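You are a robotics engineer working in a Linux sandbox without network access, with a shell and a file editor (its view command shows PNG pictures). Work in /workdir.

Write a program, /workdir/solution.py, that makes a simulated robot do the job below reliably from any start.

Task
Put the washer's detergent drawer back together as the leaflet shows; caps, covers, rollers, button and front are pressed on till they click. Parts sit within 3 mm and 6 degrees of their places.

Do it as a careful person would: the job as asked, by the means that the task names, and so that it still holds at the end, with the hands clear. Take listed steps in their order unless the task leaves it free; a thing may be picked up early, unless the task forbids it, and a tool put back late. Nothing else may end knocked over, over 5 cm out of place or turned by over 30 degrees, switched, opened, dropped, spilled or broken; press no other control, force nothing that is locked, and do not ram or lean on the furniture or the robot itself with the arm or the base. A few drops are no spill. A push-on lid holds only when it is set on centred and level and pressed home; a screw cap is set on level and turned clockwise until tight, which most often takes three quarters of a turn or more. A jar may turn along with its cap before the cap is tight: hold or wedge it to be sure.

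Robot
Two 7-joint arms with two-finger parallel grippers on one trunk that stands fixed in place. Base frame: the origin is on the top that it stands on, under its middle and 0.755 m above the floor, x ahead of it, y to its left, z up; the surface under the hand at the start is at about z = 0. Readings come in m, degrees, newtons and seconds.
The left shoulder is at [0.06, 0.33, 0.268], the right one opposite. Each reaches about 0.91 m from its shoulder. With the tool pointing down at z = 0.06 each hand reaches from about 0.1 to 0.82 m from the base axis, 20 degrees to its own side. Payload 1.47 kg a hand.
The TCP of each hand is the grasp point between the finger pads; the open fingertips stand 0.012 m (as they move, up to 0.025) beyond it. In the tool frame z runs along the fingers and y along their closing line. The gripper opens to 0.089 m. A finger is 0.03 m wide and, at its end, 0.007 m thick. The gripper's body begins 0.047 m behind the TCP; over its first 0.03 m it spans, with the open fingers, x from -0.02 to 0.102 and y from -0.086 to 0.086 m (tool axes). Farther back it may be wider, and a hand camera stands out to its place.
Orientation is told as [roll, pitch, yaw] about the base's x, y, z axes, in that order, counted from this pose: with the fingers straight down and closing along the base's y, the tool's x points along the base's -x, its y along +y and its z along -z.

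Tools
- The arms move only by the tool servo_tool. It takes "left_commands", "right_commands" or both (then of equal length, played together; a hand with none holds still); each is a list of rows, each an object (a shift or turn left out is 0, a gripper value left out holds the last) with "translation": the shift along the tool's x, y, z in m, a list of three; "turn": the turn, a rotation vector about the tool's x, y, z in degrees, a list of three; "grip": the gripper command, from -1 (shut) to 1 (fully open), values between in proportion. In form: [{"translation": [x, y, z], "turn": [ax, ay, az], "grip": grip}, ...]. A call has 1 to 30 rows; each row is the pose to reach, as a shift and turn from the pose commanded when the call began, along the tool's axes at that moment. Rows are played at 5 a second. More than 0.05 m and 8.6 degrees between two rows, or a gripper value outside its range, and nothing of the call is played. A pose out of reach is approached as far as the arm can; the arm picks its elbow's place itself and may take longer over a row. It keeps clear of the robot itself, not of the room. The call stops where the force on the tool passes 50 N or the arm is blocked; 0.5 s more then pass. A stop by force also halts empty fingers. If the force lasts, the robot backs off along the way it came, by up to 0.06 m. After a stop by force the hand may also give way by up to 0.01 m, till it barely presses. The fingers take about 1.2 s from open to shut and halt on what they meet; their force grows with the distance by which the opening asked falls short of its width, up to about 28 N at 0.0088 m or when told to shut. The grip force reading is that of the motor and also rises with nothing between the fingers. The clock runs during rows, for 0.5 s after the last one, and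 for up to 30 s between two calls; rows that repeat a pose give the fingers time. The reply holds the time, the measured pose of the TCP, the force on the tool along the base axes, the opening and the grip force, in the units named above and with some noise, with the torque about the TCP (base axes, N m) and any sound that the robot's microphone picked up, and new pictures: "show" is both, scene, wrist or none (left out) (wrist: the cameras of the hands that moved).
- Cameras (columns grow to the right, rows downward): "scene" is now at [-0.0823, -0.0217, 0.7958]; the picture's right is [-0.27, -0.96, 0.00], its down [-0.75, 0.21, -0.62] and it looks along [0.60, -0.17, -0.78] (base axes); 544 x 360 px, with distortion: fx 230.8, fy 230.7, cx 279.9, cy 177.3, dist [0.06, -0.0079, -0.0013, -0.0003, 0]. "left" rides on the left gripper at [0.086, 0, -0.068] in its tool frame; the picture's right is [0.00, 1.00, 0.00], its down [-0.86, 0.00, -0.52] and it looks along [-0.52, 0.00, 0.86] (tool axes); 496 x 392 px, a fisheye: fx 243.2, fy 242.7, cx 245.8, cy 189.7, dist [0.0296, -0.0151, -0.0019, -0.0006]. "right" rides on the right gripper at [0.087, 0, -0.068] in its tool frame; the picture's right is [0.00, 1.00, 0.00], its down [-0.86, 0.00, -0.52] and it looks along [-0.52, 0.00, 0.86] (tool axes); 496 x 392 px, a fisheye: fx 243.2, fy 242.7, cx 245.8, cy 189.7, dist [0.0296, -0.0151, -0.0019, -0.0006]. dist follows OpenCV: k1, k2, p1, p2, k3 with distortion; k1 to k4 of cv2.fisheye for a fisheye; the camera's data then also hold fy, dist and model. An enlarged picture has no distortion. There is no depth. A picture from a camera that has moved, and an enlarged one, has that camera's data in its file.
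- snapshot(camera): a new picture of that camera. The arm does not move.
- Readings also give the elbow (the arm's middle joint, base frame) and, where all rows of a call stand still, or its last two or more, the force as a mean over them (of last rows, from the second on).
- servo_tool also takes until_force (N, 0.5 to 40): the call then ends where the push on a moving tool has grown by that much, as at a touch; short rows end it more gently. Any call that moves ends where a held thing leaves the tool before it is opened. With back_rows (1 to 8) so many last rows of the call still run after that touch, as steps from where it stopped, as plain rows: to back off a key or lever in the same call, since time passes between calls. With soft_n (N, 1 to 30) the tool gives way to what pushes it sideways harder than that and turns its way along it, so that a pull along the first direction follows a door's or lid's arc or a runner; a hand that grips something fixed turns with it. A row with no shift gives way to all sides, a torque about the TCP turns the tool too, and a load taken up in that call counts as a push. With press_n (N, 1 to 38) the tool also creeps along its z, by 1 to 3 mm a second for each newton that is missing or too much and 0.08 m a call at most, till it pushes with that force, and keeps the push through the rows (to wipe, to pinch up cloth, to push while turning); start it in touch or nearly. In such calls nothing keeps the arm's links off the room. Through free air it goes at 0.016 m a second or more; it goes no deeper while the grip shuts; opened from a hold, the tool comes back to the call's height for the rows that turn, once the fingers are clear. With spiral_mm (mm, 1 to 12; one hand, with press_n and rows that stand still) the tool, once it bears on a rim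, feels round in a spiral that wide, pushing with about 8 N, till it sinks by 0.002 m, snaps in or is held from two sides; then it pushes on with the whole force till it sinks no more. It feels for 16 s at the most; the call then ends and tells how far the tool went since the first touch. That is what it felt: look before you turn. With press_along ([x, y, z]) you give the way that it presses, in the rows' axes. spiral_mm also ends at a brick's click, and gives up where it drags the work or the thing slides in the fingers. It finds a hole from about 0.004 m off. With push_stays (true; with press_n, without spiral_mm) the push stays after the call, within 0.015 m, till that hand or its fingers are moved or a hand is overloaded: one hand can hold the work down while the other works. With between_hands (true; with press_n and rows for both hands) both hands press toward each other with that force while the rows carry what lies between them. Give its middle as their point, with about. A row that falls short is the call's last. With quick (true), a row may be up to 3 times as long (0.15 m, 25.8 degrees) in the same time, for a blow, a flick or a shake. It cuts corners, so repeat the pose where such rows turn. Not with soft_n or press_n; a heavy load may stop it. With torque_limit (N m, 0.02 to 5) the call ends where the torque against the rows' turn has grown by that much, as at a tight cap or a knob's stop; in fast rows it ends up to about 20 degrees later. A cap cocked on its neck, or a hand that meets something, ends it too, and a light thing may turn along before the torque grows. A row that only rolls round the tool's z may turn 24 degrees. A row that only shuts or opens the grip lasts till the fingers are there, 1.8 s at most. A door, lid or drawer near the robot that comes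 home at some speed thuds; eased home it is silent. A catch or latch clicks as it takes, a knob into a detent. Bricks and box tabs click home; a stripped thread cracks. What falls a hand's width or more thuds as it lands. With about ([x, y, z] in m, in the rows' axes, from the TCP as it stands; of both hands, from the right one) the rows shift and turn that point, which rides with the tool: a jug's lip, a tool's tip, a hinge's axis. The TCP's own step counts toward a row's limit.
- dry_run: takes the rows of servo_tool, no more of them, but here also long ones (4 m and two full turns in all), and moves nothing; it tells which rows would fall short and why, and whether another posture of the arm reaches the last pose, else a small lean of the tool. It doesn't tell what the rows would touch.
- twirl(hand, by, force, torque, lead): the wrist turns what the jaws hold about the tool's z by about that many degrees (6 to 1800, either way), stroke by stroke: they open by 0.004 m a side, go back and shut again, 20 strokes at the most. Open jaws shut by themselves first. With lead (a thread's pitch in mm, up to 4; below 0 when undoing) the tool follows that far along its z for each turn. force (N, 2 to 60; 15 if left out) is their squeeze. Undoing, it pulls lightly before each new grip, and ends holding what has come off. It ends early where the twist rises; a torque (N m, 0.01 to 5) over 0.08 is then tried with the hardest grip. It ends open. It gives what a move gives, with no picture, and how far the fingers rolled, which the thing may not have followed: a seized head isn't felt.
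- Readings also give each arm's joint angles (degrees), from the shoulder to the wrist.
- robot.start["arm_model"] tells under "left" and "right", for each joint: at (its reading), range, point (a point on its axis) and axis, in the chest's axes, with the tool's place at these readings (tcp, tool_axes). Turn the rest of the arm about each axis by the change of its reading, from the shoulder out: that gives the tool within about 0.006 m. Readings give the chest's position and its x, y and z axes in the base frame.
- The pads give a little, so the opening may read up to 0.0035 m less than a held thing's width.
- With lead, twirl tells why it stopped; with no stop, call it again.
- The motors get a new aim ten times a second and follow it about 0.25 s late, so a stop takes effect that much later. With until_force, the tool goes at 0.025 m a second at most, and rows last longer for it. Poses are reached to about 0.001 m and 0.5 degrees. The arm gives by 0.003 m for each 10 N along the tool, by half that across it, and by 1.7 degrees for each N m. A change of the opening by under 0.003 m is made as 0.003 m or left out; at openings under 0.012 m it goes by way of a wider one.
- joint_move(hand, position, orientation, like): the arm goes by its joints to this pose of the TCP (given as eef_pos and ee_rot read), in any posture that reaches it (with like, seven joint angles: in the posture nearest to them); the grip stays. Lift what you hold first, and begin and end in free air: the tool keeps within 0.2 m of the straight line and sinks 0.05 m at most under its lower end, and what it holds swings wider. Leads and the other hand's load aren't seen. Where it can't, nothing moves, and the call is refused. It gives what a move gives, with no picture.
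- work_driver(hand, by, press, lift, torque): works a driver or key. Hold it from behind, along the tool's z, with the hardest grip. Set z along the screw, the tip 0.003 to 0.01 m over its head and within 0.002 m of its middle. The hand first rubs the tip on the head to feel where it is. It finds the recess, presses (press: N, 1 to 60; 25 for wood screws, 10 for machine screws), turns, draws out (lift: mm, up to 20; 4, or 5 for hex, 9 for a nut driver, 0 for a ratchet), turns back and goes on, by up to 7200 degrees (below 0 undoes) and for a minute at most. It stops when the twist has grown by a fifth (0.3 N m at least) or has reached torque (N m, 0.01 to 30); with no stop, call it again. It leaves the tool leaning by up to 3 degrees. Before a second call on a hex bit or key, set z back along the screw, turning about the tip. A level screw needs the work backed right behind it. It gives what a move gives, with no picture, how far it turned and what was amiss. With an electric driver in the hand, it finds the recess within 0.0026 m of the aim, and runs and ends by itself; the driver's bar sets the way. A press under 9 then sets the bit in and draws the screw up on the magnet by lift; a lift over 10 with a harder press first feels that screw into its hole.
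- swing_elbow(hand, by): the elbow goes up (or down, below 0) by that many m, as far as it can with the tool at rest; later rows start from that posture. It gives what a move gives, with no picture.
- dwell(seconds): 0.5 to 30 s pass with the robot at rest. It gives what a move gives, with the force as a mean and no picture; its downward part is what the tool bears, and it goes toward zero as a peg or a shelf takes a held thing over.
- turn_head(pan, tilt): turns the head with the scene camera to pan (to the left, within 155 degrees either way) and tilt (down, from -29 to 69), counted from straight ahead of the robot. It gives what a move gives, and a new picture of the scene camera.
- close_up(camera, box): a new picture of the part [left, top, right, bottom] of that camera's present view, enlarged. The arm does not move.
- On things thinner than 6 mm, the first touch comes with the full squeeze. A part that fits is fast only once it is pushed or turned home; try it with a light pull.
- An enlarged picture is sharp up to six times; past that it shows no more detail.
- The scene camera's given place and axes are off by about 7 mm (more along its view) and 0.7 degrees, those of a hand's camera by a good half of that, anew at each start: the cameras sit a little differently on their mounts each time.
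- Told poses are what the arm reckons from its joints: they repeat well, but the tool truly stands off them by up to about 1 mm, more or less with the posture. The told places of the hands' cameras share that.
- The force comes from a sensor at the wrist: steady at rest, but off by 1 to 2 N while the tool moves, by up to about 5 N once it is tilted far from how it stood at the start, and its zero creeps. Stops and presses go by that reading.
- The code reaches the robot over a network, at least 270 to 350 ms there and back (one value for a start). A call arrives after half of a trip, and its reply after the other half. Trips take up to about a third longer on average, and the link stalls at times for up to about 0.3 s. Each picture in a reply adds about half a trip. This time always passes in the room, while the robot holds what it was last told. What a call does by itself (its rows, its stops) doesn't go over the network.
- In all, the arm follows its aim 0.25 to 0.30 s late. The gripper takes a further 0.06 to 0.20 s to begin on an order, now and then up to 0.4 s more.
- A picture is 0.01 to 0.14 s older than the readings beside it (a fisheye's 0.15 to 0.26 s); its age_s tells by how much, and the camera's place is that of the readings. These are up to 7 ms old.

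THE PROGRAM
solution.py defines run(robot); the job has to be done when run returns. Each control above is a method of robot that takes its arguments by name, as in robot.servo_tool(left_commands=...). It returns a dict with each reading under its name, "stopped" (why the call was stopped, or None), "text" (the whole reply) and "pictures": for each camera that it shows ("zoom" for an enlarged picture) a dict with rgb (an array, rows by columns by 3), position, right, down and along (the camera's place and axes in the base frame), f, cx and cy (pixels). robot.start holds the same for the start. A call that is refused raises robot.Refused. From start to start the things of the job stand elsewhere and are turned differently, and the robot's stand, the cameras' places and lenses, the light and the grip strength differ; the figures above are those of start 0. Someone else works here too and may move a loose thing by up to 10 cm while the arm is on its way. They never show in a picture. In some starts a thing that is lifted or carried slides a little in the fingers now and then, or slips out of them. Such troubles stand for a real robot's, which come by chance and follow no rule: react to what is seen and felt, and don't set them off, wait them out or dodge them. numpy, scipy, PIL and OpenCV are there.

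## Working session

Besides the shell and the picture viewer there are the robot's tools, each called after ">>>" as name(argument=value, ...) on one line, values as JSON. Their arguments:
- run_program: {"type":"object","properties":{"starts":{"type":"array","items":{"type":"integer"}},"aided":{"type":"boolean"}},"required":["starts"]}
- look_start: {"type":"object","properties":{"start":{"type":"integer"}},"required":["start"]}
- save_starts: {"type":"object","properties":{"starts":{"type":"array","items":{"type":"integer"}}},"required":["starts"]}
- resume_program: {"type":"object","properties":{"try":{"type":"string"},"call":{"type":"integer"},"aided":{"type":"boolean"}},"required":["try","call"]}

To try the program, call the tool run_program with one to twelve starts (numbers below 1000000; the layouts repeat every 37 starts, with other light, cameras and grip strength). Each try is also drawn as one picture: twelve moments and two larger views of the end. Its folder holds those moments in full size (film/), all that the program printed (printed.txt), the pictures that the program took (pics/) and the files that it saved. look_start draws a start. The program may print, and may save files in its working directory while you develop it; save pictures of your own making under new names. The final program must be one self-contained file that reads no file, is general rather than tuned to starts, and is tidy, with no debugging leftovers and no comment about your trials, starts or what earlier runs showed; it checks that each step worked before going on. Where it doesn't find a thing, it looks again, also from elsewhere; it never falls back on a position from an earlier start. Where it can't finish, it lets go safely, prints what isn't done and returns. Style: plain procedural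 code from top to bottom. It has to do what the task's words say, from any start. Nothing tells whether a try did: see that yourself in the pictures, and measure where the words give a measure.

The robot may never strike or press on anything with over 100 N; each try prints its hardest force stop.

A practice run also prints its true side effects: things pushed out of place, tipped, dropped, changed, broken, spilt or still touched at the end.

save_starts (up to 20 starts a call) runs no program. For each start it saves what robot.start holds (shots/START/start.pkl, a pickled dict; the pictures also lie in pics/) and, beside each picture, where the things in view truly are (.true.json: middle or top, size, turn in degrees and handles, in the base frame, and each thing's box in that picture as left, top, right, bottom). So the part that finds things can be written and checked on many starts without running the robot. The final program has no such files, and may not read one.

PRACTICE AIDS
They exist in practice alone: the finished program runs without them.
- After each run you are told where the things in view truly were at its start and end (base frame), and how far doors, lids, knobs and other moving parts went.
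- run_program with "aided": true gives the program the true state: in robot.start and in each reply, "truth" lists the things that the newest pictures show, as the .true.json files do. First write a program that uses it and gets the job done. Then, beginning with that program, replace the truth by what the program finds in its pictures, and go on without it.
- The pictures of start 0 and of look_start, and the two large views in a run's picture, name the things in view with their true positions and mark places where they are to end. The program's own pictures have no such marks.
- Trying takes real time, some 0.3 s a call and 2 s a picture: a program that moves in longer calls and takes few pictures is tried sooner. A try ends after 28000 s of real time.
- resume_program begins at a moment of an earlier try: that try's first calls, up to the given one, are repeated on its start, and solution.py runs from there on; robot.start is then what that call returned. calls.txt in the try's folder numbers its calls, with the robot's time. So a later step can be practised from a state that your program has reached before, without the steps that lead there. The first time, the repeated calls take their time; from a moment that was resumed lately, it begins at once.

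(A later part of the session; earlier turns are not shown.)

```bash
cd /workdir; cat > dev/dump2.py <<'E'
import json,pickle,glob,sys,os
ss=sorted(int(s) for s in os.listdir('shots'))
for s in ss:
    d=pickle.load(open(f'shots/{s}/start.pkl','rb'))
    seen={}
    for c in ['scene','left','right']:
        for t in json.load(open(f'shots/{s}/pics/000_{c}.true.json'))['things']:
            seen[t['name']]=t
    f=lambda n:(f"{seen[n]['centre']} y{seen[n]['yaw']} t{seen[n]['tilt']}" if n in seen else '--')
    print(s,'DR',f('detergent drawer'),'| LF',f('detergent drawer leaflet'),'| FP',f('drawer front panel'),'| BC',f('bleach cup'),'| R',d['right_eef_pos'],d['right_contact_force'], set(seen)-set(['detergent drawer','detergent drawer leaflet','drawer front panel','bleach cup','liquid gate','powder baffle','prewash divider','softener cup','yellow siphon cap','blue siphon cap','yellow cup cover','blue cup cover','guide roller','release button','green drying tray']) or '')
E
python3 dev/dump2.py
```

```text
0 DR [0.535, -0.169, 0.024] y110.0 t0 | LF [0.26, -0.142, 0.133] y90.0 t0 | FP [0.436, -0.461, 0.04] y91.0 t0 | BC [0.475, 0.06, 0.031] y90.0 t0 | R [0.3428, -0.1891, 0.3448] [0.0, 0.0, 0.0] 
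1 DR [0.532, -0.194, 0.024] y100.0 t0 | LF [0.26, -0.2, 0.133] y90.0 t0 | FP [0.451, -0.503, 0.04] y92.0 t0 | BC [0.475, 0.01, 0.031] y90.0 t0 | R [0.3921, -0.2446, 0.3375] [0.0, 0.0, 0.0] 
2 DR [0.561, -0.236, 0.024] y91.0 t0 | LF [0.609, -0.21, 0.099] y98.0 t89 | FP [0.507, -0.571, 0.04] y94.0 t0 | BC [0.525, -0.04, 0.031] y90.0 t0 | R [0.3609, -0.2894, 0.3186] [0.0, 0.0, 0.0] 
3 DR [0.57, -0.137, 0.024] y101.0 t0 | LF [0.423, -0.146, 0.104] y109.0 t107 | FP [0.511, -0.457, 0.04] y86.0 t0 | BC [0.525, 0.06, 0.031] y90.0 t0 | R [0.6653, -0.3296, 0.179] [0.0, 0.0, 0.0] 
4 DR [0.509, -0.227, 0.024] y95.0 t0 | LF [0.26, -0.25, 0.133] y90.0 t0 | FP [0.457, -0.556, 0.04] y86.0 t0 | BC [0.475, -0.04, 0.031] y90.0 t0 | R [0.4966, -0.3697, 0.2748] [0.0, 0.0, 0.0] 
5 DR [0.535, -0.137, 0.024] y85.0 t0 | LF [0.26, -0.15, 0.133] y90.0 t0 | FP [0.446, -0.459, 0.04] y90.0 t0 | BC [0.475, 0.06, 0.031] y90.0 t0 | R [0.3598, -0.1548, 0.3275] [0.0, 0.0, 0.0] 
6 DR [0.535, -0.267, 0.024] y88.0 t0 | LF [0.26, -0.25, 0.133] y90.0 t0 | FP [0.447, -0.54, 0.04] y83.0 t0 | BC [0.475, -0.04, 0.031] y90.0 t0 | R [0.3686, -0.2803, 0.3303] [0.0, 0.0, 0.0] 
7 DR [0.586, -0.28, 0.024] y79.0 t0 | LF [0.643, -0.239, 0.097] y104.0 t90 | FP [0.508, -0.564, 0.04] y93.0 t0 | BC [0.53, -0.039, 0.031] y90.0 t0 | R [0.3616, -0.2889, 0.3187] [0.0, 0.0, 0.0] 
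8 DR [0.523, -0.172, 0.024] y100.0 t0 | LF [0.265, -0.19, 0.133] y89.0 t0 | FP [0.462, -0.51, 0.04] y88.0 t0 | BC [0.475, 0.01, 0.031] y90.0 t0 | R [0.428, -0.2608, 0.3066] [0.0, 0.0, 0.0] 
9 DR [0.513, -0.169, 0.024] y78.0 t0 | LF [0.257, -0.143, 0.133] y89.0 t0 | FP [0.453, -0.458, 0.04] y85.0 t0 | BC [0.475, 0.06, 0.031] y90.0 t0 | R [0.3559, -0.1635, 0.3293] [0.0, 0.0, 0.0] 
10 DR [0.532, -0.226, 0.024] y108.0 t0 | LF [0.26, -0.2, 0.133] y90.0 t0 | FP [0.431, -0.495, 0.04] y87.0 t0 | BC [0.475, 0.01, 0.031] y90.0 t0 | R [0.3971, -0.2366, 0.2752] [0.0, 0.0, 0.0] 
11 DR [0.578, -0.13, 0.024] y96.0 t0 | LF [0.421, -0.145, 0.104] y108.0 t107 | FP [0.497, -0.461, 0.04] y94.0 t0 | BC [0.525, 0.06, 0.031] y90.0 t0 | R [0.5496, -0.3301, 0.2836] [0.0, 0.0, 0.0] 
12 DR [0.504, -0.15, 0.024] y95.0 t0 | LF [0.26, -0.15, 0.133] y90.0 t0 | FP [0.454, -0.444, 0.04] y89.0 t0 | BC [0.475, 0.06, 0.031] y90.0 t0 | R [0.3566, -0.1626, 0.3516] [0.0, 0.0, 0.0] 
13 DR [0.513, -0.163, 0.024] y99.0 t0 | LF [0.26, -0.15, 0.133] y90.0 t0 | FP [0.449, -0.444, 0.04] y88.0 t0 | BC [0.475, 0.06, 0.031] y90.0 t0 | R [0.4124, -0.2096, 0.3154] [0.0, 0.0, 0.0] 
14 DR [0.533, -0.226, 0.024] y80.0 t0 | LF [0.26, -0.2, 0.133] y90.0 t0 | FP [0.464, -0.54, 0.04] y104.0 t0 | BC [0.475, 0.01, 0.031] y90.0 t0 | R [0.4191, -0.2819, 0.336] [0.0, 0.0, 0.0] 
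15 DR [0.519, -0.216, 0.024] y101.0 t0 | LF [0.26, -0.2, 0.133] y90.0 t0 | FP [0.459, -0.503, 0.04] y79.0 t0 | BC [0.475, 0.01, 0.031] y90.0 t0 | R [0.3474, -0.1799, 0.3418] [0.0, 0.0, 0.0] 
16 DR [0.529, -0.256, 0.024] y70.0 t0 | LF [0.26, -0.25, 0.133] y90.0 t0 | FP [0.434, -0.539, 0.04] y84.0 t0 | BC [0.475, -0.04, 0.031] y90.0 t0 | R [0.4724, -0.3281, 0.2482] [0.0, 0.0, 0.0] 
17 DR [0.535, -0.18, 0.024] y93.0 t0 | LF [0.266, -0.202, 0.133] y89.0 t0 | FP [0.457, -0.522, 0.04] y93.0 t0 | BC [0.475, 0.01, 0.031] y90.0 t0 | R [0.5092, -0.3439, 0.255] [0.0, 0.0, 0.0] 
18 DR -- | LF [0.526, -0.238, 0.094] y95.0 t108 | FP [0.507, -0.566, 0.04] y88.0 t0 | BC [0.529, -0.011, 0.031] y91.0 t0 | R [0.4029, -0.2273, 0.2695] [0.0, 0.0, 0.0] 
19 DR [0.521, -0.227, 0.024] y90.0 t0 | LF -- | FP [0.435, -0.549, 0.04] y86.0 t0 | BC [0.475, -0.04, 0.031] y90.0 t0 | R [0.295, -0.6542, 0.2765] [0.0, 0.0, 0.0] 
20 DR [0.514, -0.179, 0.024] y83.0 t0 | LF [0.26, -0.15, 0.133] y90.0 t0 | FP [0.463, -0.433, 0.04] y76.0 t0 | BC [0.475, 0.06, 0.031] y90.0 t0 | R [0.4008, -0.2311, 0.3325] [0.0, 0.0, 0.0] 
21 DR [0.515, -0.216, 0.024] y105.0 t0 | LF [0.26, -0.2, 0.133] y90.0 t0 | FP [0.439, -0.52, 0.04] y99.0 t0 | BC [0.475, 0.01, 0.031] y90.0 t0 | R [0.4705, -0.3414, 0.291] [0.0, 0.0, 0.0] 
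22 DR [0.582, -0.191, 0.024] y82.0 t0 | LF [0.463, -0.165, 0.097] y127.0 t106 | FP [0.49, -0.498, 0.04] y84.0 t0 | BC [0.557, 0.053, 0.031] y91.0 t0 | R [0.4194, -0.1959, 0.2638] [0.0, 0.0, 0.0] 
23 DR [0.526, -0.252, 0.024] y87.0 t0 | LF [0.26, -0.25, 0.133] y90.0 t0 | FP [0.424, -0.574, 0.04] y91.0 t0 | BC [0.475, -0.04, 0.031] y90.0 t0 | R [0.4794, -0.3953, 0.3038] [0.0, 0.0, 0.0] 
24 DR -- | LF [0.537, -0.174, 0.109] y122.0 t102 | FP [0.49, -0.521, 0.04] y96.0 t0 | BC [0.525, 0.01, 0.031] y90.0 t0 | R [0.3494, -0.177, 0.3514] [0.0, 0.0, 0.0] 
25 DR [0.529, -0.201, 0.024] y87.0 t0 | LF [0.26, -0.2, 0.133] y90.0 t0 | FP [0.432, -0.515, 0.04] y96.0 t0 | BC [0.481, 0.04, 0.031] y89.0 t0 | R [0.3504, -0.1742, 0.3523] [0.0, 0.0, 0.0] 
26 DR -- | LF [0.419, -0.144, 0.103] y109.0 t107 | FP [0.484, -0.471, 0.04] y90.0 t0 | BC [0.525, 0.06, 0.031] y90.0 t0 | R [0.5495, -0.3297, 0.2513] [0.0, 0.0, 0.0] 
27 DR [0.534, -0.13, 0.024] y89.0 t0 | LF [0.26, -0.15, 0.133] y90.0 t0 | FP [0.451, -0.473, 0.04] y101.0 t0 | BC [0.475, 0.06, 0.031] y90.0 t0 | R [0.4162, -0.2025, 0.3002] [0.0, 0.0, 0.0] 
28 DR [0.535, -0.277, 0.024] y87.0 t0 | LF [0.26, -0.25, 0.133] y90.0 t0 | FP [0.432, -0.551, 0.04] y94.0 t0 | BC [0.475, -0.031, 0.031] y89.0 t0 | R [0.3575, -0.2943, 0.3164] [0.0, 0.0, 0.0] 
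29 DR [0.514, -0.204, 0.024] y95.0 t0 | LF -- | FP [0.439, -0.509, 0.04] y91.0 t0 | BC [0.46, 0.043, 0.031] y85.0 t0 | R [0.4979, -0.3325, 0.2694] [0.0, 0.0, 0.0] 
30 DR [0.524, -0.228, 0.024] y66.0 t0 | LF [0.26, -0.2, 0.133] y90.0 t0 | FP [0.457, -0.522, 0.04] y92.0 t0 | BC [0.475, 0.01, 0.031] y90.0 t0 | R [0.4083, -0.2174, 0.3129] [0.0, 0.0, 0.0] 
31 DR [0.567, -0.256, 0.024] y80.0 t0 | LF [0.636, -0.214, 0.105] y97.0 t86 | FP [0.479, -0.547, 0.04] y87.0 t0 | BC [0.529, -0.039, 0.031] y90.0 t0 | R [0.3774, -0.268, 0.3133] [0.0, 0.0, 0.0] 
32 DR [0.517, -0.232, 0.024] y76.0 t0 | LF [0.259, -0.2, 0.133] y90.0 t0 | FP [0.458, -0.504, 0.04] y86.0 t0 | BC [0.475, 0.01, 0.031] y90.0 t0 | R [0.3739, -0.2711, 0.3152] [0.0, 0.0, 0.0] 
33 DR [0.573, -0.136, 0.024] y119.0 t0 | LF [0.425, -0.146, 0.104] y109.0 t107 | FP [0.484, -0.474, 0.04] y97.0 t0 | BC [0.525, 0.06, 0.031] y90.0 t0 | R [0.665, -0.3302, 0.2162] [0.0, 0.0, 0.0] 
34 DR [0.584, -0.165, 0.024] y91.0 t0 | LF [0.421, -0.145, 0.103] y109.0 t107 | FP [0.487, -0.459, 0.04] y91.0 t0 | BC [0.525, 0.06, 0.031] y90.0 t0 | R [0.5493, -0.3303, 0.2481] [0.0, 0.0, 0.0] 
35 DR [0.554, -0.237, 0.024] y92.0 t0 | LF [0.609, -0.205, 0.099] y98.0 t89 | FP [0.481, -0.551, 0.04] y88.0 t0 | BC [0.525, -0.04, 0.031] y90.0 t0 | R [0.4605, -0.3723, 0.3083] [0.0, 0.0, 0.0] 
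36 DR [0.578, -0.233, 0.024] y81.0 t0 | LF [0.63, -0.225, 0.097] y105.0 t90 | FP [0.509, -0.547, 0.04] y82.0 t0 | BC [0.528, -0.039, 0.031] y90.0 t0 | R [0.4061, -0.2238, 0.257] [0.0, 0.0, 0.0] 
39 DR [0.561, -0.236, 0.024] y91.0 t0 | LF [0.609, -0.21, 0.099] y98.0 t89 | FP [0.507, -0.571, 0.04] y94.0 t0 | BC [0.525, -0.04, 0.031] y90.0 t0 | R [0.3923, -0.2449, 0.3459] [0.0, 0.0, 0.0] 
40 DR [0.57, -0.137, 0.024] y101.0 t0 | LF [0.423, -0.146, 0.104] y109.0 t107 | FP [0.511, -0.457, 0.04] y86.0 t0 | BC [0.525, 0.06, 0.031] y90.0 t0 | R [0.6653, -0.3294, 0.2162] [0.0, 0.0, 0.0] 
44 DR [0.586, -0.28, 0.024] y79.0 t0 | LF [0.643, -0.239, 0.097] y104.0 t90 | FP [0.508, -0.564, 0.04] y93.0 t0 | BC [0.53, -0.039, 0.031] y90.0 t0 | R [0.3808, -0.2632, 0.2865] [0.0, 0.0, 0.0] {'juice jug'}
```

```bash
cd /workdir; python3 -c "
import pickle,numpy as np,cv2
def sheet(ss,name):
    rows=[]
    for s in ss:
        d=pickle.load(open(f'shots/{s}/start.pkl','rb'))
        r=[]
        for c in ['scene','left','right']:
            im=d['pictures'][c]['rgb']
            im=cv2.resize(im,(int(im.shape[1]*392/im.shape[0]),392))
            r.append(im)
        im=np.hstack(r).copy(); cv2.putText(im,str(s),(10,30),0,1,(255,255,0),2)
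        rows.append(im)
    cv2.imwrite(name,np.vstack(rows)[...,::-1])
sheet([2,3,18,22],'dev/a.png'); sheet([19,29,24,31],'dev/b.png')
"
```

```text
(no output)
```

View /workdir/dev/a.png

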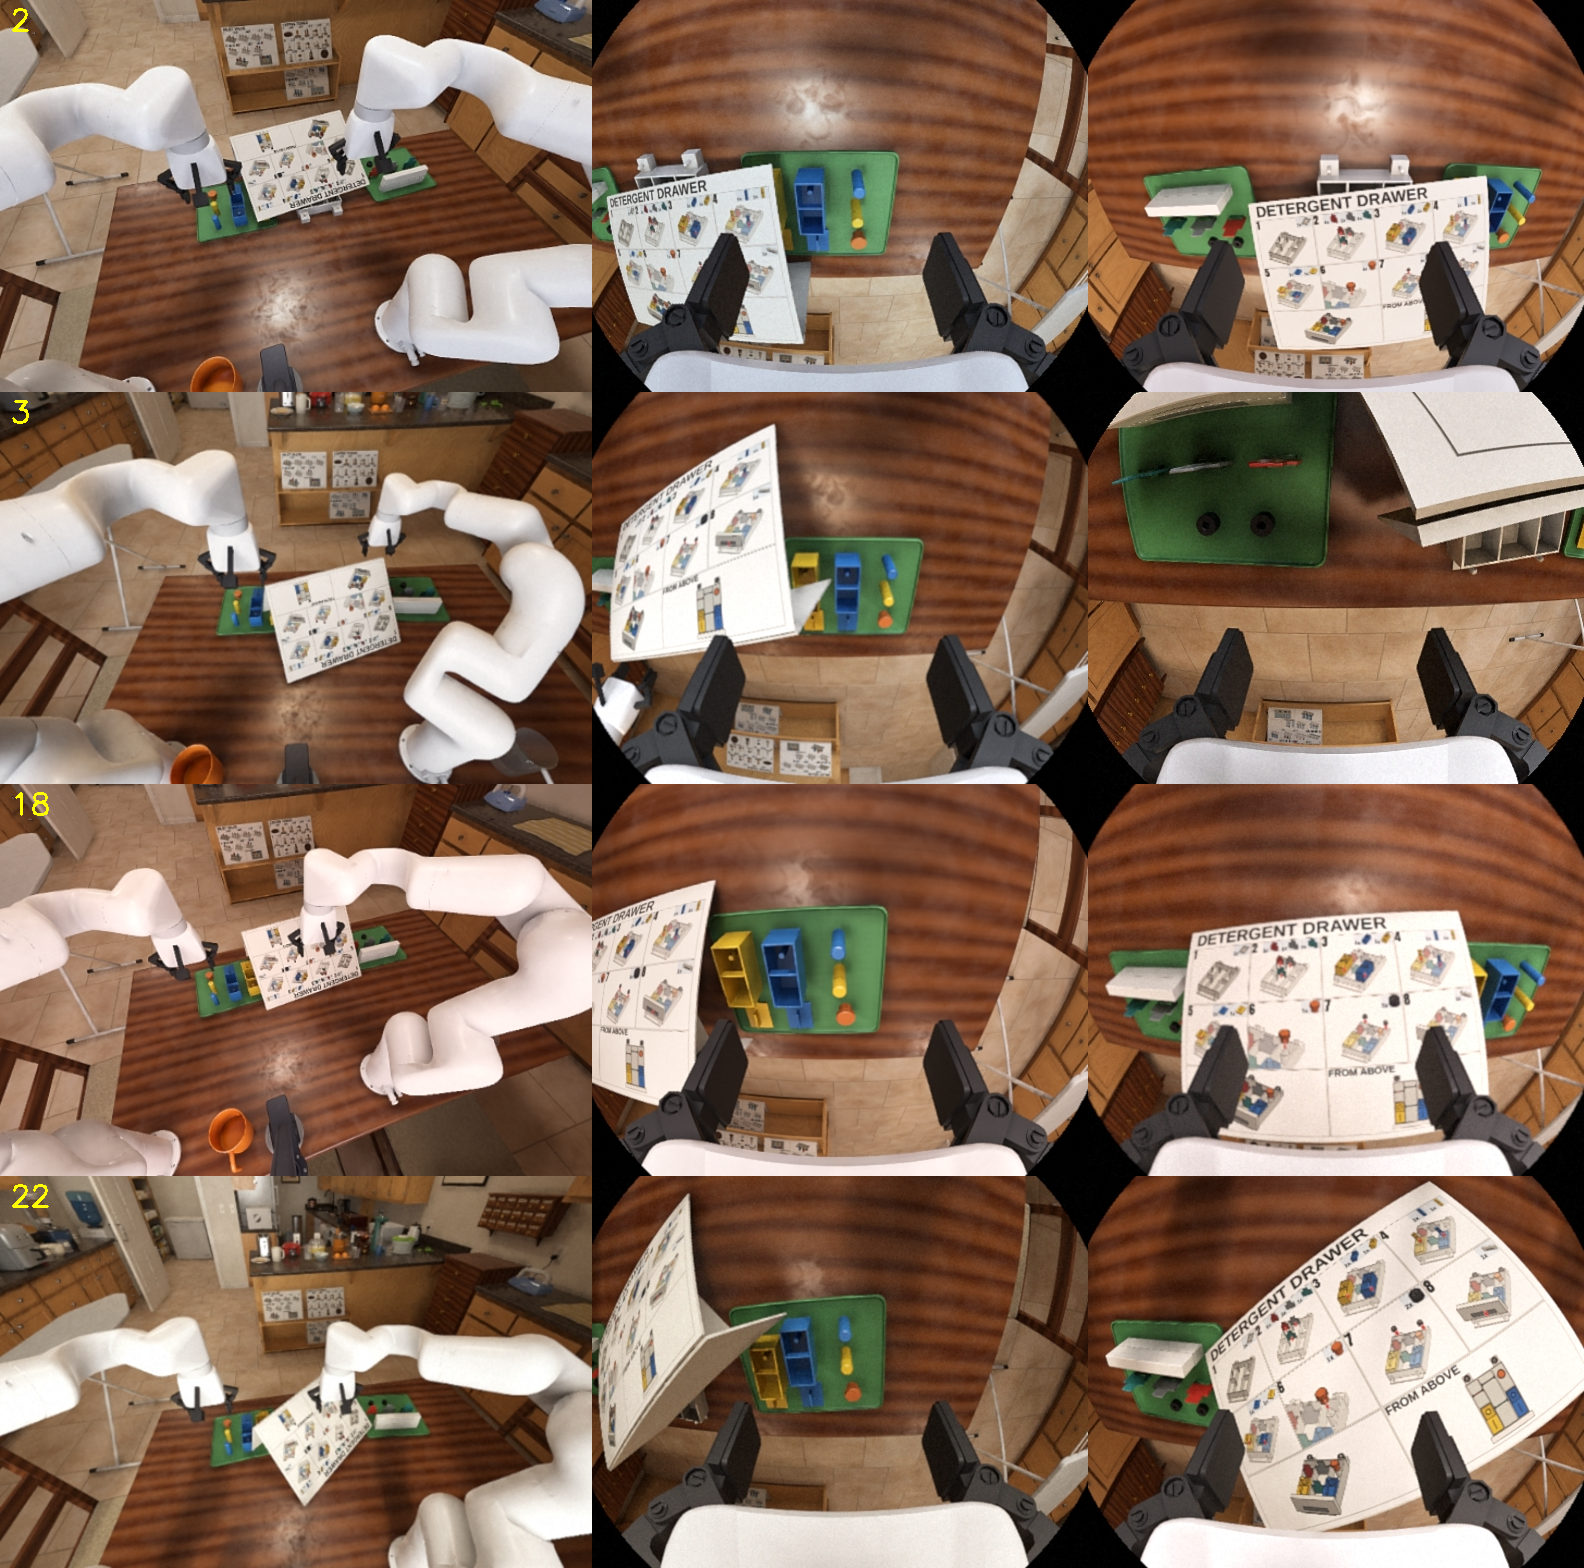

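View /workdir/dev/b.png

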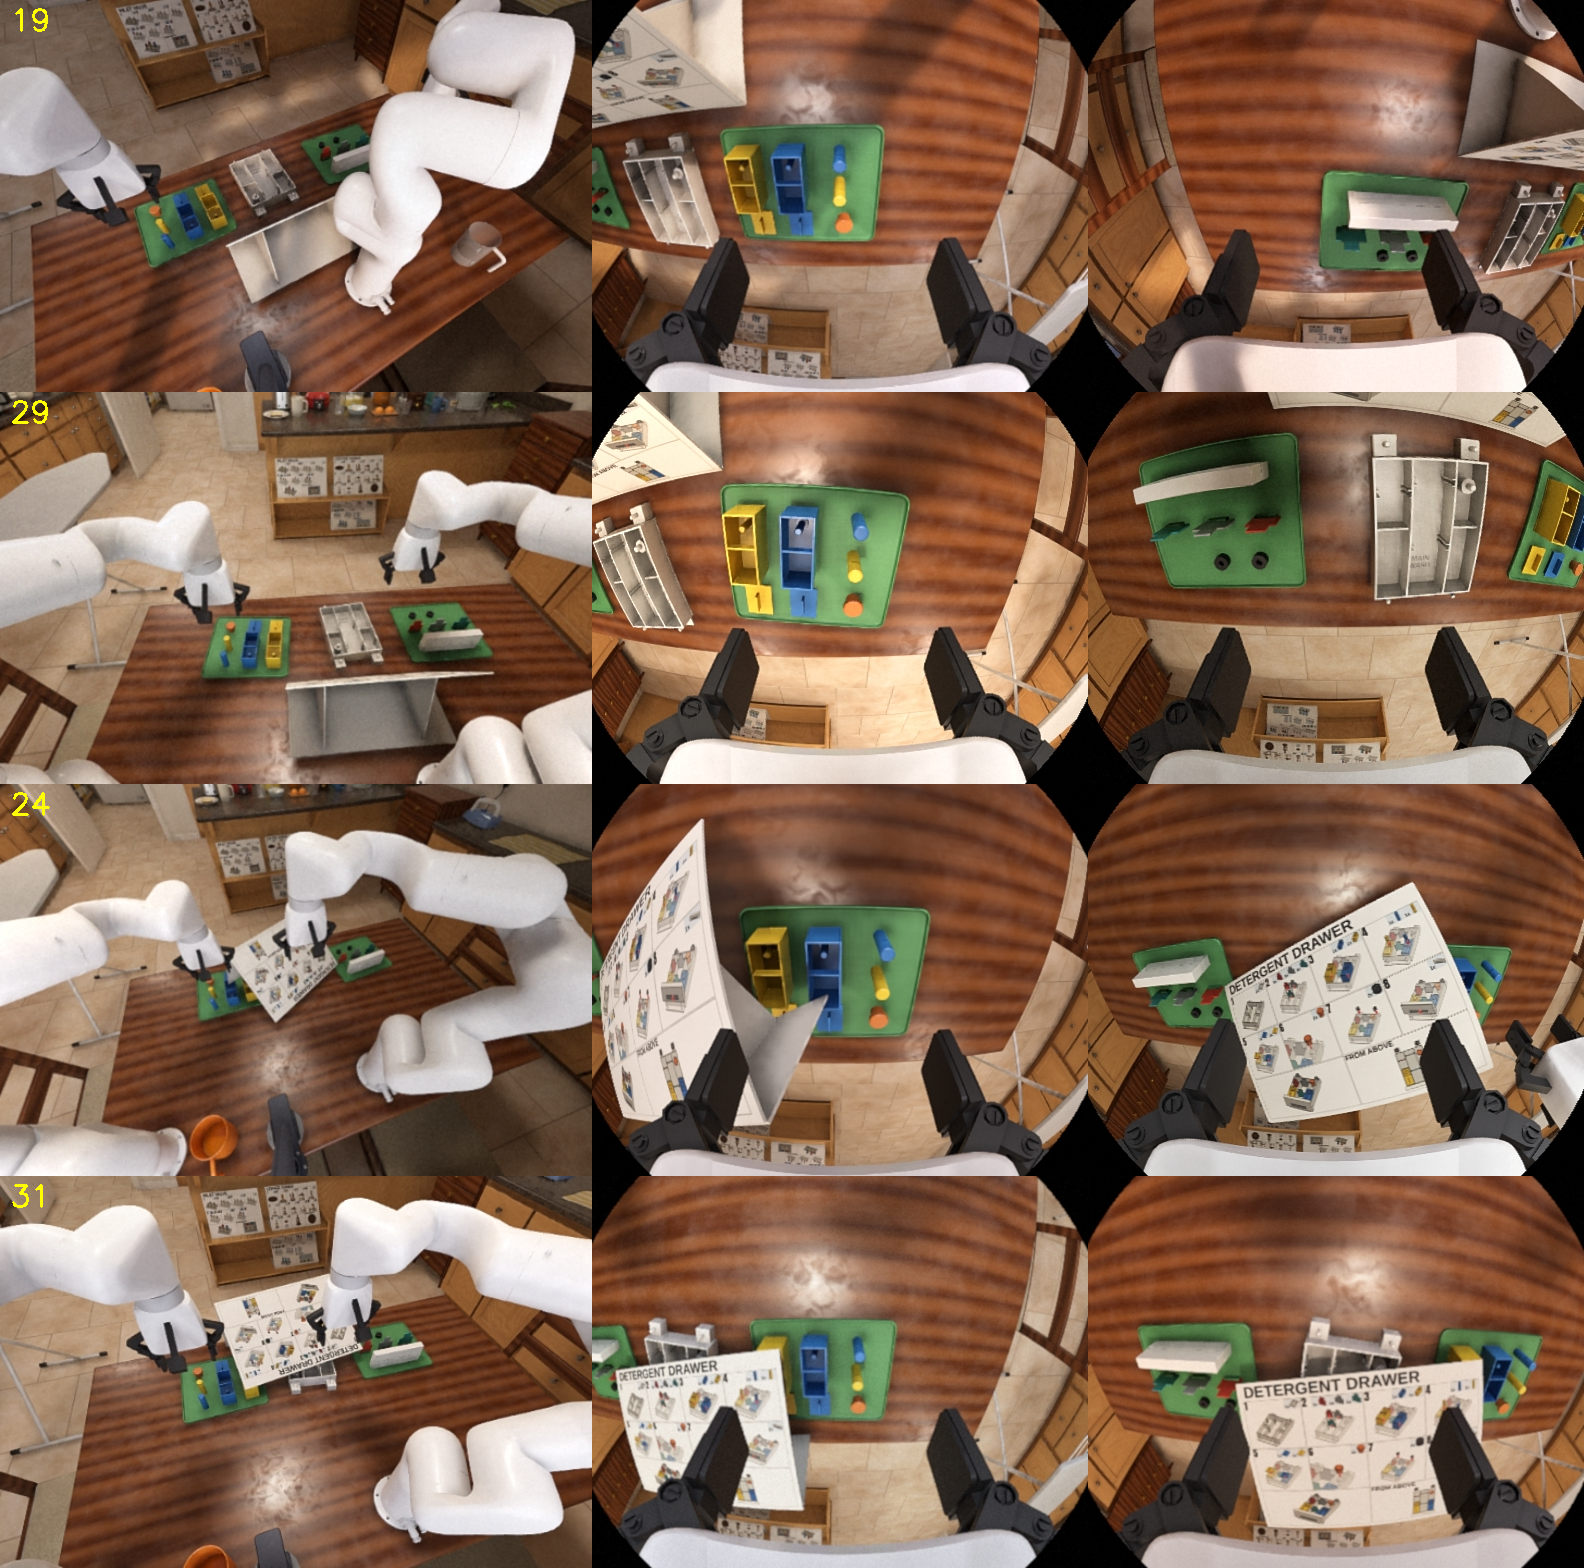

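```bash
cd /workdir; cat > solution.py <<'E'
import numpy as np, time, os, sys
def run(robot):
    print(os.getcwd(), sys.version, [m for m in dir(robot) if not m.startswith('_')])
    print(robot.start.keys())
    t=time.time()
    for box in ([100,0,496,392],[120,150,260,280],[210,80,340,200],[290,10,430,140],[130,220,270,350],[230,130,370,250],[330,70,470,200],[170,260,290,360],[290,180,440,300]):
        r=robot.close_up(camera='right',box=box)
        p=r['pictures']['zoom']
        print(box,{k:(v.shape if k=='rgb' else v) for k,v in p.items()},time.time()-t,r.get('time_s'))
    print(r['text'])
    print(r.keys())
E
```

```text
(no output)
```

>>> run_program(starts=[22], aided=true)

```text
start 22: the program ran to its end; ended at 5 s after 9 calls; force stops 0; side effects: none; picture: runs/003_start22/film.png
truly, at the start (base frame, m): detergent drawer middle [0.582, -0.191, 0.024], turned 82.0 degrees; liquid gate middle [0.549, -0.579, 0.035], turned 84.0 degrees; powder baffle middle [0.557, -0.5, 0.035], turned 84.0 degrees; prewash divider middle [0.565, -0.425, 0.035], turned 84.0 degrees; bleach cup middle [0.557, 0.053, 0.031], turned 91.0 degrees; softener cup middle [0.527, 0.109, 0.031], turned 94.0 degrees; yellow siphon cap middle [0.54, 0.184, 0.036], turned 94.0 degrees; yellow cup cover middle [0.636, 0.047, 0.018], turned 92.0 degrees; guide roller middle [0.621, -0.513, 0.012], turned 84.0 degrees; blue siphon cap middle [0.484, 0.18, 0.036], turned 94.0 degrees; blue cup cover middle [0.629, 0.12, 0.018], turned 94.0 degrees; guide roller middle [0.627, -0.449, 0.012], turned 84.0 degrees; release button middle [0.616, 0.197, 0.019], turned 94.0 degrees; drawer front panel middle [0.49, -0.498, 0.04], turned 84.0 degrees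; detergent drawer leaflet middle [0.463, -0.165, 0.097], turned 127.0 degrees; green drying tray middle [0.561, 0.123, 0.006], turned 94.0 degrees
truly, at the end (base frame, m): detergent drawer middle [0.582, -0.191, 0.024], turned 82.0 degrees; liquid gate middle [0.549, -0.579, 0.035], turned 84.0 degrees; powder baffle middle [0.557, -0.5, 0.035], turned 84.0 degrees; prewash divider middle [0.565, -0.425, 0.035], turned 84.0 degrees; bleach cup middle [0.557, 0.053, 0.031], turned 91.0 degrees; softener cup middle [0.527, 0.109, 0.031], turned 94.0 degrees; yellow siphon cap middle [0.54, 0.184, 0.036], turned 94.0 degrees; yellow cup cover middle [0.636, 0.047, 0.018], turned 92.0 degrees; guide roller middle [0.621, -0.513, 0.012], turned 84.0 degrees; blue siphon cap middle [0.484, 0.18, 0.036], turned 94.0 degrees; blue cup cover middle [0.629, 0.12, 0.018], turned 94.0 degrees; guide roller middle [0.627, -0.449, 0.012], turned 84.0 degrees; release button middle [0.616, 0.197, 0.019], turned 94.0 degrees; drawer front panel middle [0.49, -0.498, 0.04], turned 84.0 degrees; detergent drawer leaflet middle [0.463, -0.165, 0.097], turned 127.0 degrees; green drying tray middle [0.561, 0.123, 0.006], turned 94.0 degrees
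1 ,  0.5166]), 'along': array([ 5.166e-01, -7.000e-04, -8.563e-01]), 'f': 757.4, 'cx': 449.6, 'cy': 154.4, 'age_s': 0.178, 'rgb': (496, 496, 3)} 1.7868115901947021 None
[210, 80, 340, 200] {'position': array([ 0.3324, -0.1961,  0.3313]), 'right': array([ 0.0013,  1.    , -0.    ]), 'down': array([ 0.8562, -0.001 ,  0.5166]), 'along': array([ 5.166e-01, -6.000e-04, -8.562e-01]), 'f': 834.4, 'cx': 131.8, 'cy': 441.4, 'age_s': 0.206, 'rgb': (496, 496, 3)} 2.7068612575531006 None
[290, 10, 430, 140] {'position': array([ 0.3324, -0.1961,  0.3313]), 'right': array([ 0.0013,  1.    , -0.    ]), 'down': array([ 0.8562, -0.001 ,  0.5166]), 'along': array([ 5.166e-01, -7.000e-04, -8.562e-01]), 'f': 470.4, 'cx': -87.7, 'cy': 582.4, 'age_s': 0.204, 'rgb': (496, 496, 3)} 3.6120517253875732 None
[130, 220, 270, 350] {'position': array([ 0.3324, -0.1961,  0.3313]), 'right': array([ 0.0012,  1.    , -0.    ]), 'down': array([ 0.8562, -0.001 ,  0.5166]), 'along': array([ 5.166e-01, -6.000e-04, -8.562e-01]), 'f': 685.3, 'cx': 416.2, 'cy': -84.1, 'age_s': 0.188, 'rgb': (496, 496, 3)} 4.462407827377319 None
[230, 130, 370, 250] {'position': array([ 0.3324, -0.1961,  0.3313]), 'right': array([ 0.0013,  1.    , -0.    ]), 'down': array([ 0.8562, -0.001 ,  0.5166]), 'along': array([ 5.166e-01, -7.000e-04, -8.562e-01]), 'f': 781.8, 'cx': 51.6, 'cy': 246.8, 'age_s': 0.173, 'rgb': (496, 496, 3)} 5.3433003425598145 None
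[330, 70, 470, 200] {'position': array([ 0.3324, -0.1961,  0.3313]), 'right': array([ 0.0012,  1.    , -0.    ]), 'down': array([ 0.8562, -0.001 ,  0.5166]), 'along': array([ 5.166e-01, -6.000e-04, -8.562e-01]), 'f': 442.0, 'cx': -159.1, 'cy': 409.9, 'age_s': 0.201, 'rgb': (496, 496, 3)} 6.196638822555542 None
[170, 260, 290, 360] {'position': array([ 0.3324, -0.1961,  0.3313]), 'right': array([ 0.0013,  1.    , -0.    ]), 'down': array([ 0.8562, -0.001 ,  0.5166]), 'along': array([ 5.166e-01, -7.000e-04, -8.562e-01]), 'f': 821.3, 'cx': 316.2, 'cy': -230.7, 'age_s': 0.179, 'rgb': (496, 496, 3)} 7.037012100219727 None
[290, 180, 440, 300] {'position': array([ 0.3324, -0.1961,  0.3313]), 'right': array([ 0.0012,  1.    , -0.    ]), 'down': array([ 0.8562, -0.001 ,  0.5166]), 'along': array([ 5.166e-01, -6.000e-04, -8.562e-01]), 'f': 534.7, 'cx': -98.5, 'cy': 92.1, 'age_s': 0.177, 'rgb': (496, 496, 3)} 7.917098522186279 None
2.20 times; it has an f, cx and cy of its own
dict_keys(['stopped', 'text', '2.20 times; it has an f, cx and cy of its own', 'truth', 'pictures'])
```

```bash
cd /workdir; ls -R runs/003_start22 | head -60; cat runs/003_start22/printed.txt | head -8; cat runs/003_start22/calls.txt; cat > dev/sheet.py <<'E'
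import sys,cv2,numpy as np
def sheet(files,out,cols=3,h=None):
    ims=[cv2.imread(f) for f in files]
    if h: ims=[cv2.resize(i,(int(i.shape[1]*h/i.shape[0]),h),interpolation=cv2.INTER_CUBIC) for i in ims]
    H=max(i.shape[0] for i in ims);W=max(i.shape[1] for i in ims)
    n=len(ims);rows=(n+cols-1)//cols
    S=np.zeros((rows*H,min(cols,n)*W,3),np.uint8)
    for k,(i,f) in enumerate(zip(ims,files)):
        i=i.copy();cv2.putText(i,f.split('/')[-1][:-4],(4,16),0,0.5,(0,255,255),1)
        S[k//cols*H:k//cols*H+i.shape[0],k%cols*W:k%cols*W+i.shape[1]]=i
    cv2.imwrite(out,S)
if __name__=='__main__':
    sheet(sys.argv[4:],sys.argv[1],int(sys.argv[2]),int(sys.argv[3]) or None)
E
python3 dev/sheet.py dev/a.png 3 0 runs/003_start22/pics/*zoom*.png
```

```text
runs/003_start22:
calls.txt
film
film.png
pics
printed.txt
solution.py

runs/003_start22/film:
00_0s.png
01_0s.png
02_0s.png
03_0s.png
04_0s.png
05_0s.png
06_5s.png
07_5s.png
08_5s.png
09_5s.png
10_5s.png
11_5s.png

runs/003_start22/pics:
000_left.json
000_left.png
000_right.json
000_right.png
000_scene.json
000_scene.png
001_zoom.json
001_zoom.png
002_zoom.json
002_zoom.png
003_zoom.json
003_zoom.png
004_zoom.json
004_zoom.png
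005_zoom.json
005_zoom.png
006_zoom.json
006_zoom.png
007_zoom.json
007_zoom.png
008_zoom.json
008_zoom.png
009_zoom.json
009_zoom.png
/workdir/runs/003_start22 3.13.15 (main, Aug  5 2026, 12:25:43) [GCC 15.3.0] ['Refused', 'start']
dict_keys(['stopped', 'text', 'time_s', 'left_eef_pos', 'left_ee_rot', 'left_contact_force', 'left_moment', 'left_width', 'left_gripper_force', 'left_joint angles', 'left_elbow', 'right_eef_pos', 'right_ee_rot', 'right_contact_force', 'right_moment', 'right_width', 'right_gripper_force', 'right_joint angles', 'right_elbow', 'chest position', 'chest axes', 'head pan, tilt', 'truth', 'pictures', 'arm_model'])
[100, 0, 496, 392] {'position': array([ 0.3324, -0.1962,  0.3312]), 'right': array([ 1.8e-03,  1.0e+00, -1.0e-04]), 'down': array([ 0.8565, -0.0014,  0.5162]), 'along': array([ 0.5162, -0.001 , -0.8565]), 'f': 115.7, 'cx': 247.8, 'cy': 247.8, 'age_s': 0.183, 'rgb': (496, 496, 3)} 0.8835353851318359 None
[120, 150, 260, 280] {'position': array([ 0.3324, -0.1961,  0.3313]), 'right': array([ 1.3e-03,  1.0e+00, -1.0e-04]), 'down': array([ 0.8563, -0.001 ,  0.5166]), 'along': array([ 5.166e-01, -7.000e-04, -8.563e-01]), 'f': 757.4, 'cx': 449.6, 'cy': 154.4, 'age_s': 0.178, 'rgb': (496, 496, 3)} 1.7868115901947021 None
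[210, 80, 340, 200] {'position': array([ 0.3324, -0.1961,  0.3313]), 'right': array([ 0.0013,  1.    , -0.    ]), 'down': array([ 0.8562, -0.001 ,  0.5166]), 'along': array([ 5.166e-01, -6.000e-04, -8.562e-01]), 'f': 834.4, 'cx': 131.8, 'cy': 441.4, 'age_s': 0.206, 'rgb': (496, 496, 3)} 2.7068612575531006 None
[290, 10, 430, 140] {'position': array([ 0.3324, -0.1961,  0.3313]), 'right': array([ 0.0013,  1.    , -0.    ]), 'down': array([ 0.8562, -0.001 ,  0.5166]), 'along': array([ 5.166e-01, -7.000e-04, -8.562e-01]), 'f': 470.4, 'cx': -87.7, 'cy': 582.4, 'age_s': 0.204, 'rgb': (496, 496, 3)} 3.6120517253875732 None
[130, 220, 270, 350] {'position': array([ 0.3324, -0.1961,  0.3313]), 'right': array([ 0.0012,  1.    , -0.    ]), 'down': array([ 0.8562, -0.001 ,  0.5166]), 'along': array([ 5.166e-01, -6.000e-04, -8.562e-01]), 'f': 685.3, 'cx': 416.2, 'cy': -84.1, 'age_s': 0.188, 'rgb': (496, 496, 3)} 4.462407827377319 None
[230, 130, 370, 250] {'position': array([ 0.3324, -0.1961,  0.3313]), 'right': array([ 0.0013,  1.    , -0.    ]), 'down': array([ 0.8562, -0.001 ,  0.5166]), 'along': array([ 5.166e-01, -7.000e-04, -8.562e-01]), 'f': 781.8, 'cx': 51.6, 'cy': 246.8, 'age_s': 0.173, 'rgb': (496, 496, 3)} 5.3433003425598145 None
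1 0.2 s close_up
2 0.8 s close_up
3 1.3 s close_up
4 1.8 s close_up
5 2.3 s close_up
6 2.9 s close_up
7 3.4 s close_up
8 3.9 s close_up
9 4.4 s close_up
```

View /workdir/dev/a.png

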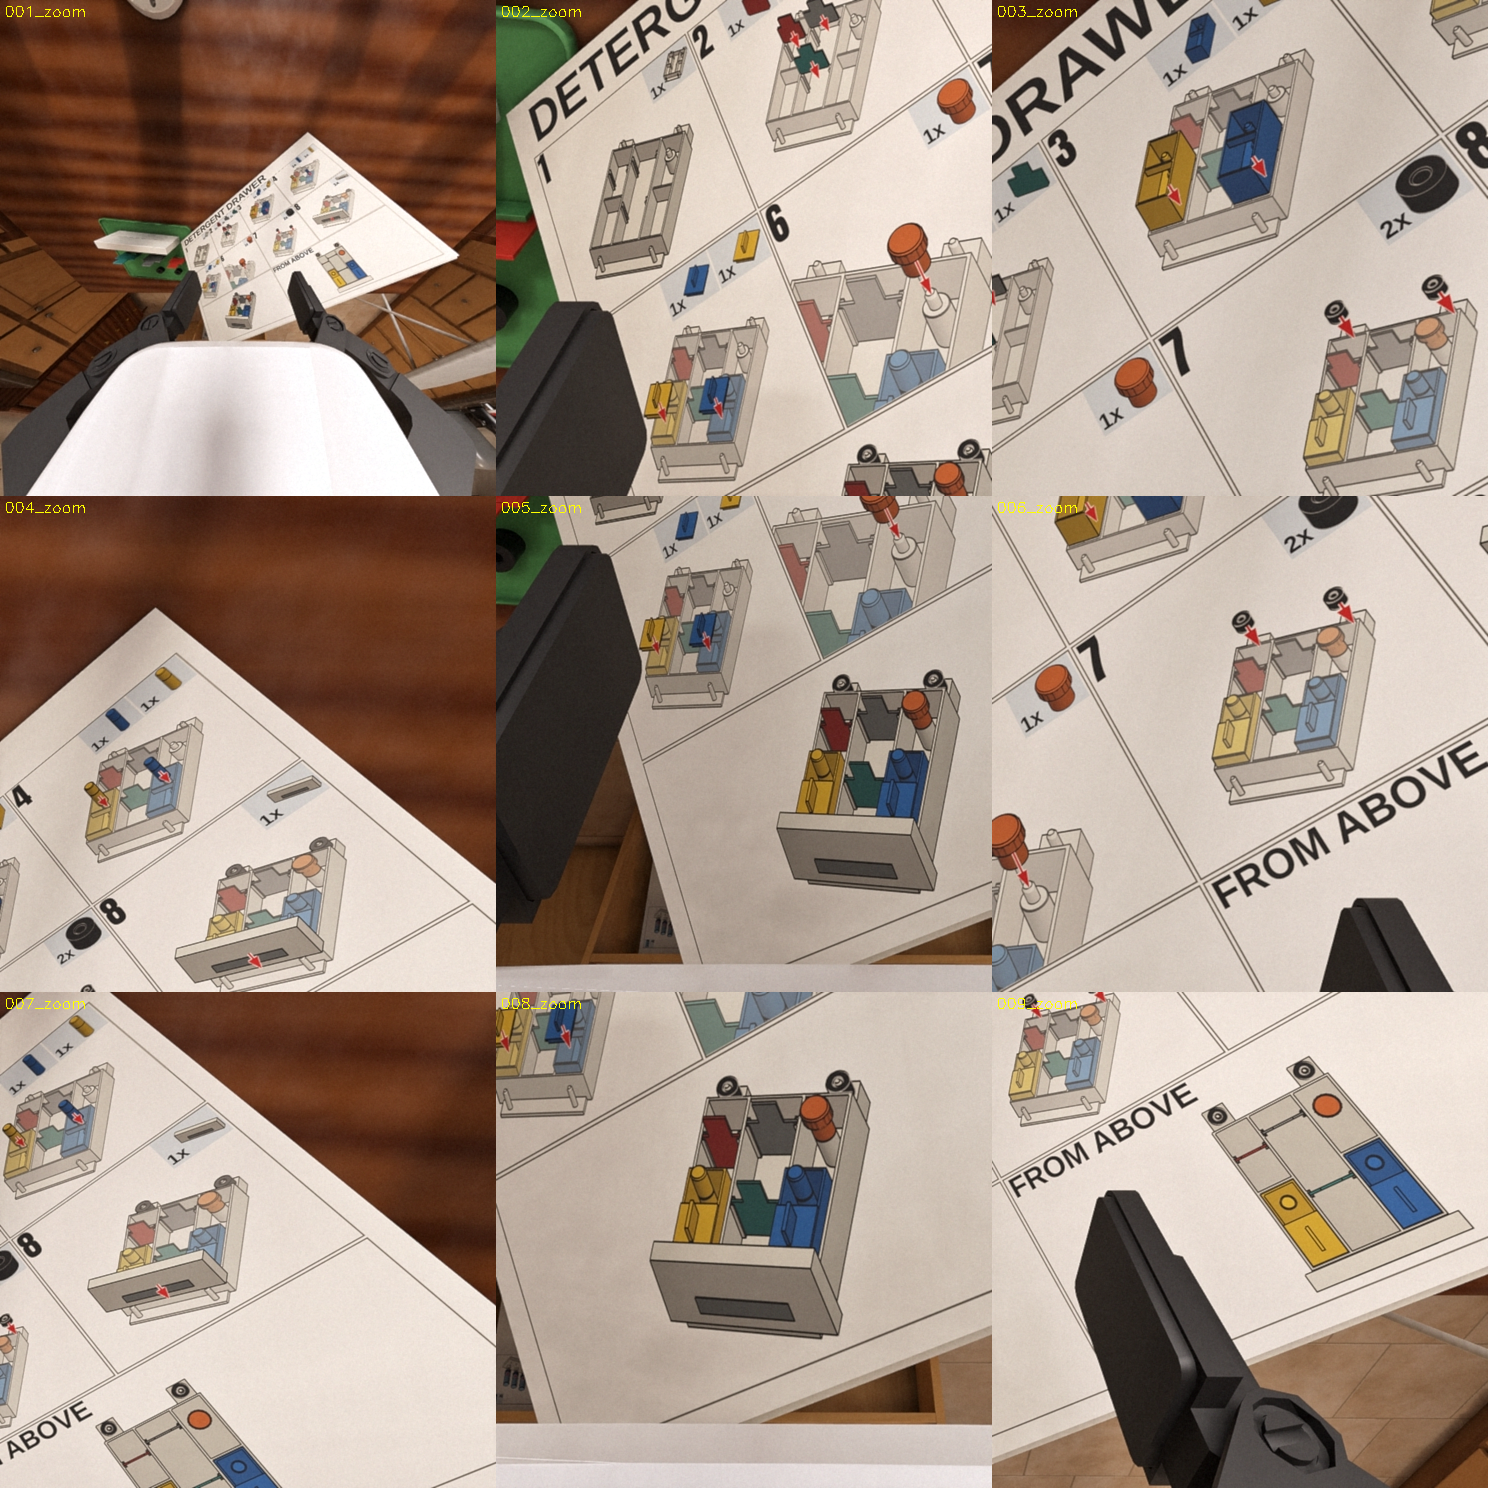

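```bash
cd /workdir; cat > dev/lib0.py <<'E'
import numpy as np, cv2, pickle, time
from scipy.spatial.transform import Rotation as Rot
R0=np.diag([-1.,1,-1])
S={}
def rot(rpy): return Rot.from_euler('xyz',rpy,degrees=True).as_matrix()@R0
def rpy(R): return Rot.from_matrix(R@R0.T).as_euler('xyz',degrees=True)
def note(r):
    S.update({k:v for k,v in r.items() if k!='pictures'}); return r
def init(robot):
    S['robot']=robot; note(robot.start); S['lens']={c:p for c,p in robot.start['pictures'].items()}
def pose(h): return np.array(S[h+'_eef_pos']),rot(S[h+'_ee_rot'])
def move(h,p,R=None,grip=None,step=0.045,hold=1,**kw):
    p0,Ra=pose(h)
    R=Ra if R is None else R
    d=Ra.T@(np.array(p)-p0); w=Rot.from_matrix(Ra.T@R).as_rotvec(degrees=True)
    n=int(max(1,np.ceil(np.linalg.norm(d)/step),np.ceil(np.linalg.norm(w)/8)))
    rows=[{'translation':list(map(float,d*(i+1)/n)),'turn':list(map(float,w*(i+1)/n))} for i in range(n)]
    if grip is not None: rows[0]['grip']=grip
    rows+= [dict(rows[-1])]*hold
    r=note(S['robot'].servo_tool(**{h+'_commands':rows[:30]},**kw))
    return r
def campose(h):
    p,R=pose(h)
    Rc=R@np.array([[0,1,0],[-0.8563,0,-0.5164],[-0.5164,0,0.8563]]).T
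    return p+R@np.array([0.0865,0,-0.068]),Rc
def fish(h,P):
    c,Rc=campose(h); L=S['lens'][h]
    q=(np.atleast_2d(P)-c)@Rc
    r=np.hypot(q[:,0],q[:,1]); th=np.arctan2(r,q[:,2]); k=L['dist']
    td=th*(1+k[0]*th**2+k[1]*th**4+k[2]*th**6+k[3]*th**8)
    return np.c_[L['cx']+L['f']*td*q[:,0]/r,L['cy']+L['fy']*td*q[:,1]/r]
SHOTS=[]
def zoom(h,P,rad,tag=''):
    c,_=campose(h); u=fish(h,P)[0]; s=max(30,243*rad/np.linalg.norm(np.array(P)-c))
    box=[int(max(0,u[0]-s)),int(max(0,u[1]-s)),int(min(496,u[0]+s)),int(min(392,u[1]+s))]
    r=S['robot'].close_up(camera=h,box=box)
    z=dict(r['pictures']['zoom']); z.update(hand=h,tcp=pose(h),tag=tag,truth=r.get('truth'),box=box,width=S[h+'_width'])
    SHOTS.append(z); return z
def save(): pickle.dump(SHOTS,open('shots.pkl','wb'))
def lookpose(P,dist,az,el,off=0):
    """camera at dist from P, seen from azimuth az (deg, direction from P to the camera), elevation el; optical axis off degrees short of P"""
    v=np.array([np.cos(np.radians(az))*np.cos(np.radians(el)),np.sin(np.radians(az))*np.cos(np.radians(el)),np.sin(np.radians(el))])
    c=np.array(P)+dist*v
    R=rot([0,el+off-58.91,az-180])
    return c-R@np.array([0.0865,0,-0.068]),R
def truth(name):
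    return [t for t in S['truth'] if t['name']==name]
E
cat > solution.py <<'E'
import sys; sys.path.insert(0,'/workdir/dev')
from lib0 import *
def run(robot):
    init(robot)
    T=S['truth']; print(type(T), T if isinstance(T,list) else T.keys())
    D=np.array([0.535,-0.137,0.024])
    h='right'
    t0=time.time()
    for dist,az,el in [(0.30,180,88),(0.25,90,80),(0.27,90,55),(0.25,0,80),(0.27,0,50),(0.28,-90,55)]:
        p,R=lookpose(D,dist,az,el,off=-10)
        p0,Ra=pose(h)
        move(h,[p0[0],p0[1],0.3])
        try:
            r=note(robot.joint_move(hand=h,position=[float(p[0]),float(p[1]),0.3],orientation=list(map(float,rpy(R)))))
        except robot.Refused as e:
            print('refused',e); continue
        r=move(h,p,R); print(p,rpy(R),r['text'],time.time()-t0)
        zoom(h,D,0.15)
        for dx in (-0.08,0,0.08):
            for dy in (-0.04,0.04):
                zoom(h,D+[dx,dy,0],0.055)
    save()
E
python3 - <<'E'
import sys; sys.path.insert(0,'/workdir/dev')
from lib0 import *
p,R=lookpose([0.5,0,0],0.3,180,88,-10); S['left_eef_pos']=p;S['left_ee_rot']=rpy(R);print(p,rpy(R),campose('left'))
p,R=lookpose([0.5,0,0],0.3,90,50,0); S['left_eef_pos']=p;S['left_ee_rot']=rpy(R);print(p,rpy(R),campose('left'))
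E
```

```text
[5.49033569e-01 1.28218671e-18 2.07266758e-01] [ 0.   19.09  0.  ] (array([4.89530151e-01, 1.28218671e-18, 2.99817248e-01]), array([[ 0.        ,  0.9780988 ,  0.20794564],
       [ 1.        ,  0.        ,  0.        ],
       [ 0.        ,  0.20794564, -0.9780988 ]]))
[0.5        0.09684806 0.17603126] [  0.    -8.91 -90.  ] (array([0.5       , 0.19283628, 0.22981333]), array([[ 1.00000000e+00,  8.07354184e-17,  8.10990164e-17],
       [ 1.11022302e-16, -7.65985412e-01, -6.42794678e-01],
       [ 0.00000000e+00,  6.42794678e-01, -7.65985412e-01]]))
```

```bash
cd /workdir; sed -i "s|    t0=time.time()|    t0=time.time(); move('left',[0.35,0.45,0.33])|" solution.py; sed -i "s|print(p,rpy(R),r\['text'\],time.time()-t0)|print(p,rpy(R),r['right_eef_pos'],r['right_ee_rot'],r['right_joint angles'],r['stopped'],time.time()-t0)|; s|print(type(T), T if isinstance(T,list) else T.keys())|print(T[:2])|" solution.py
```

```text
(no output)
```

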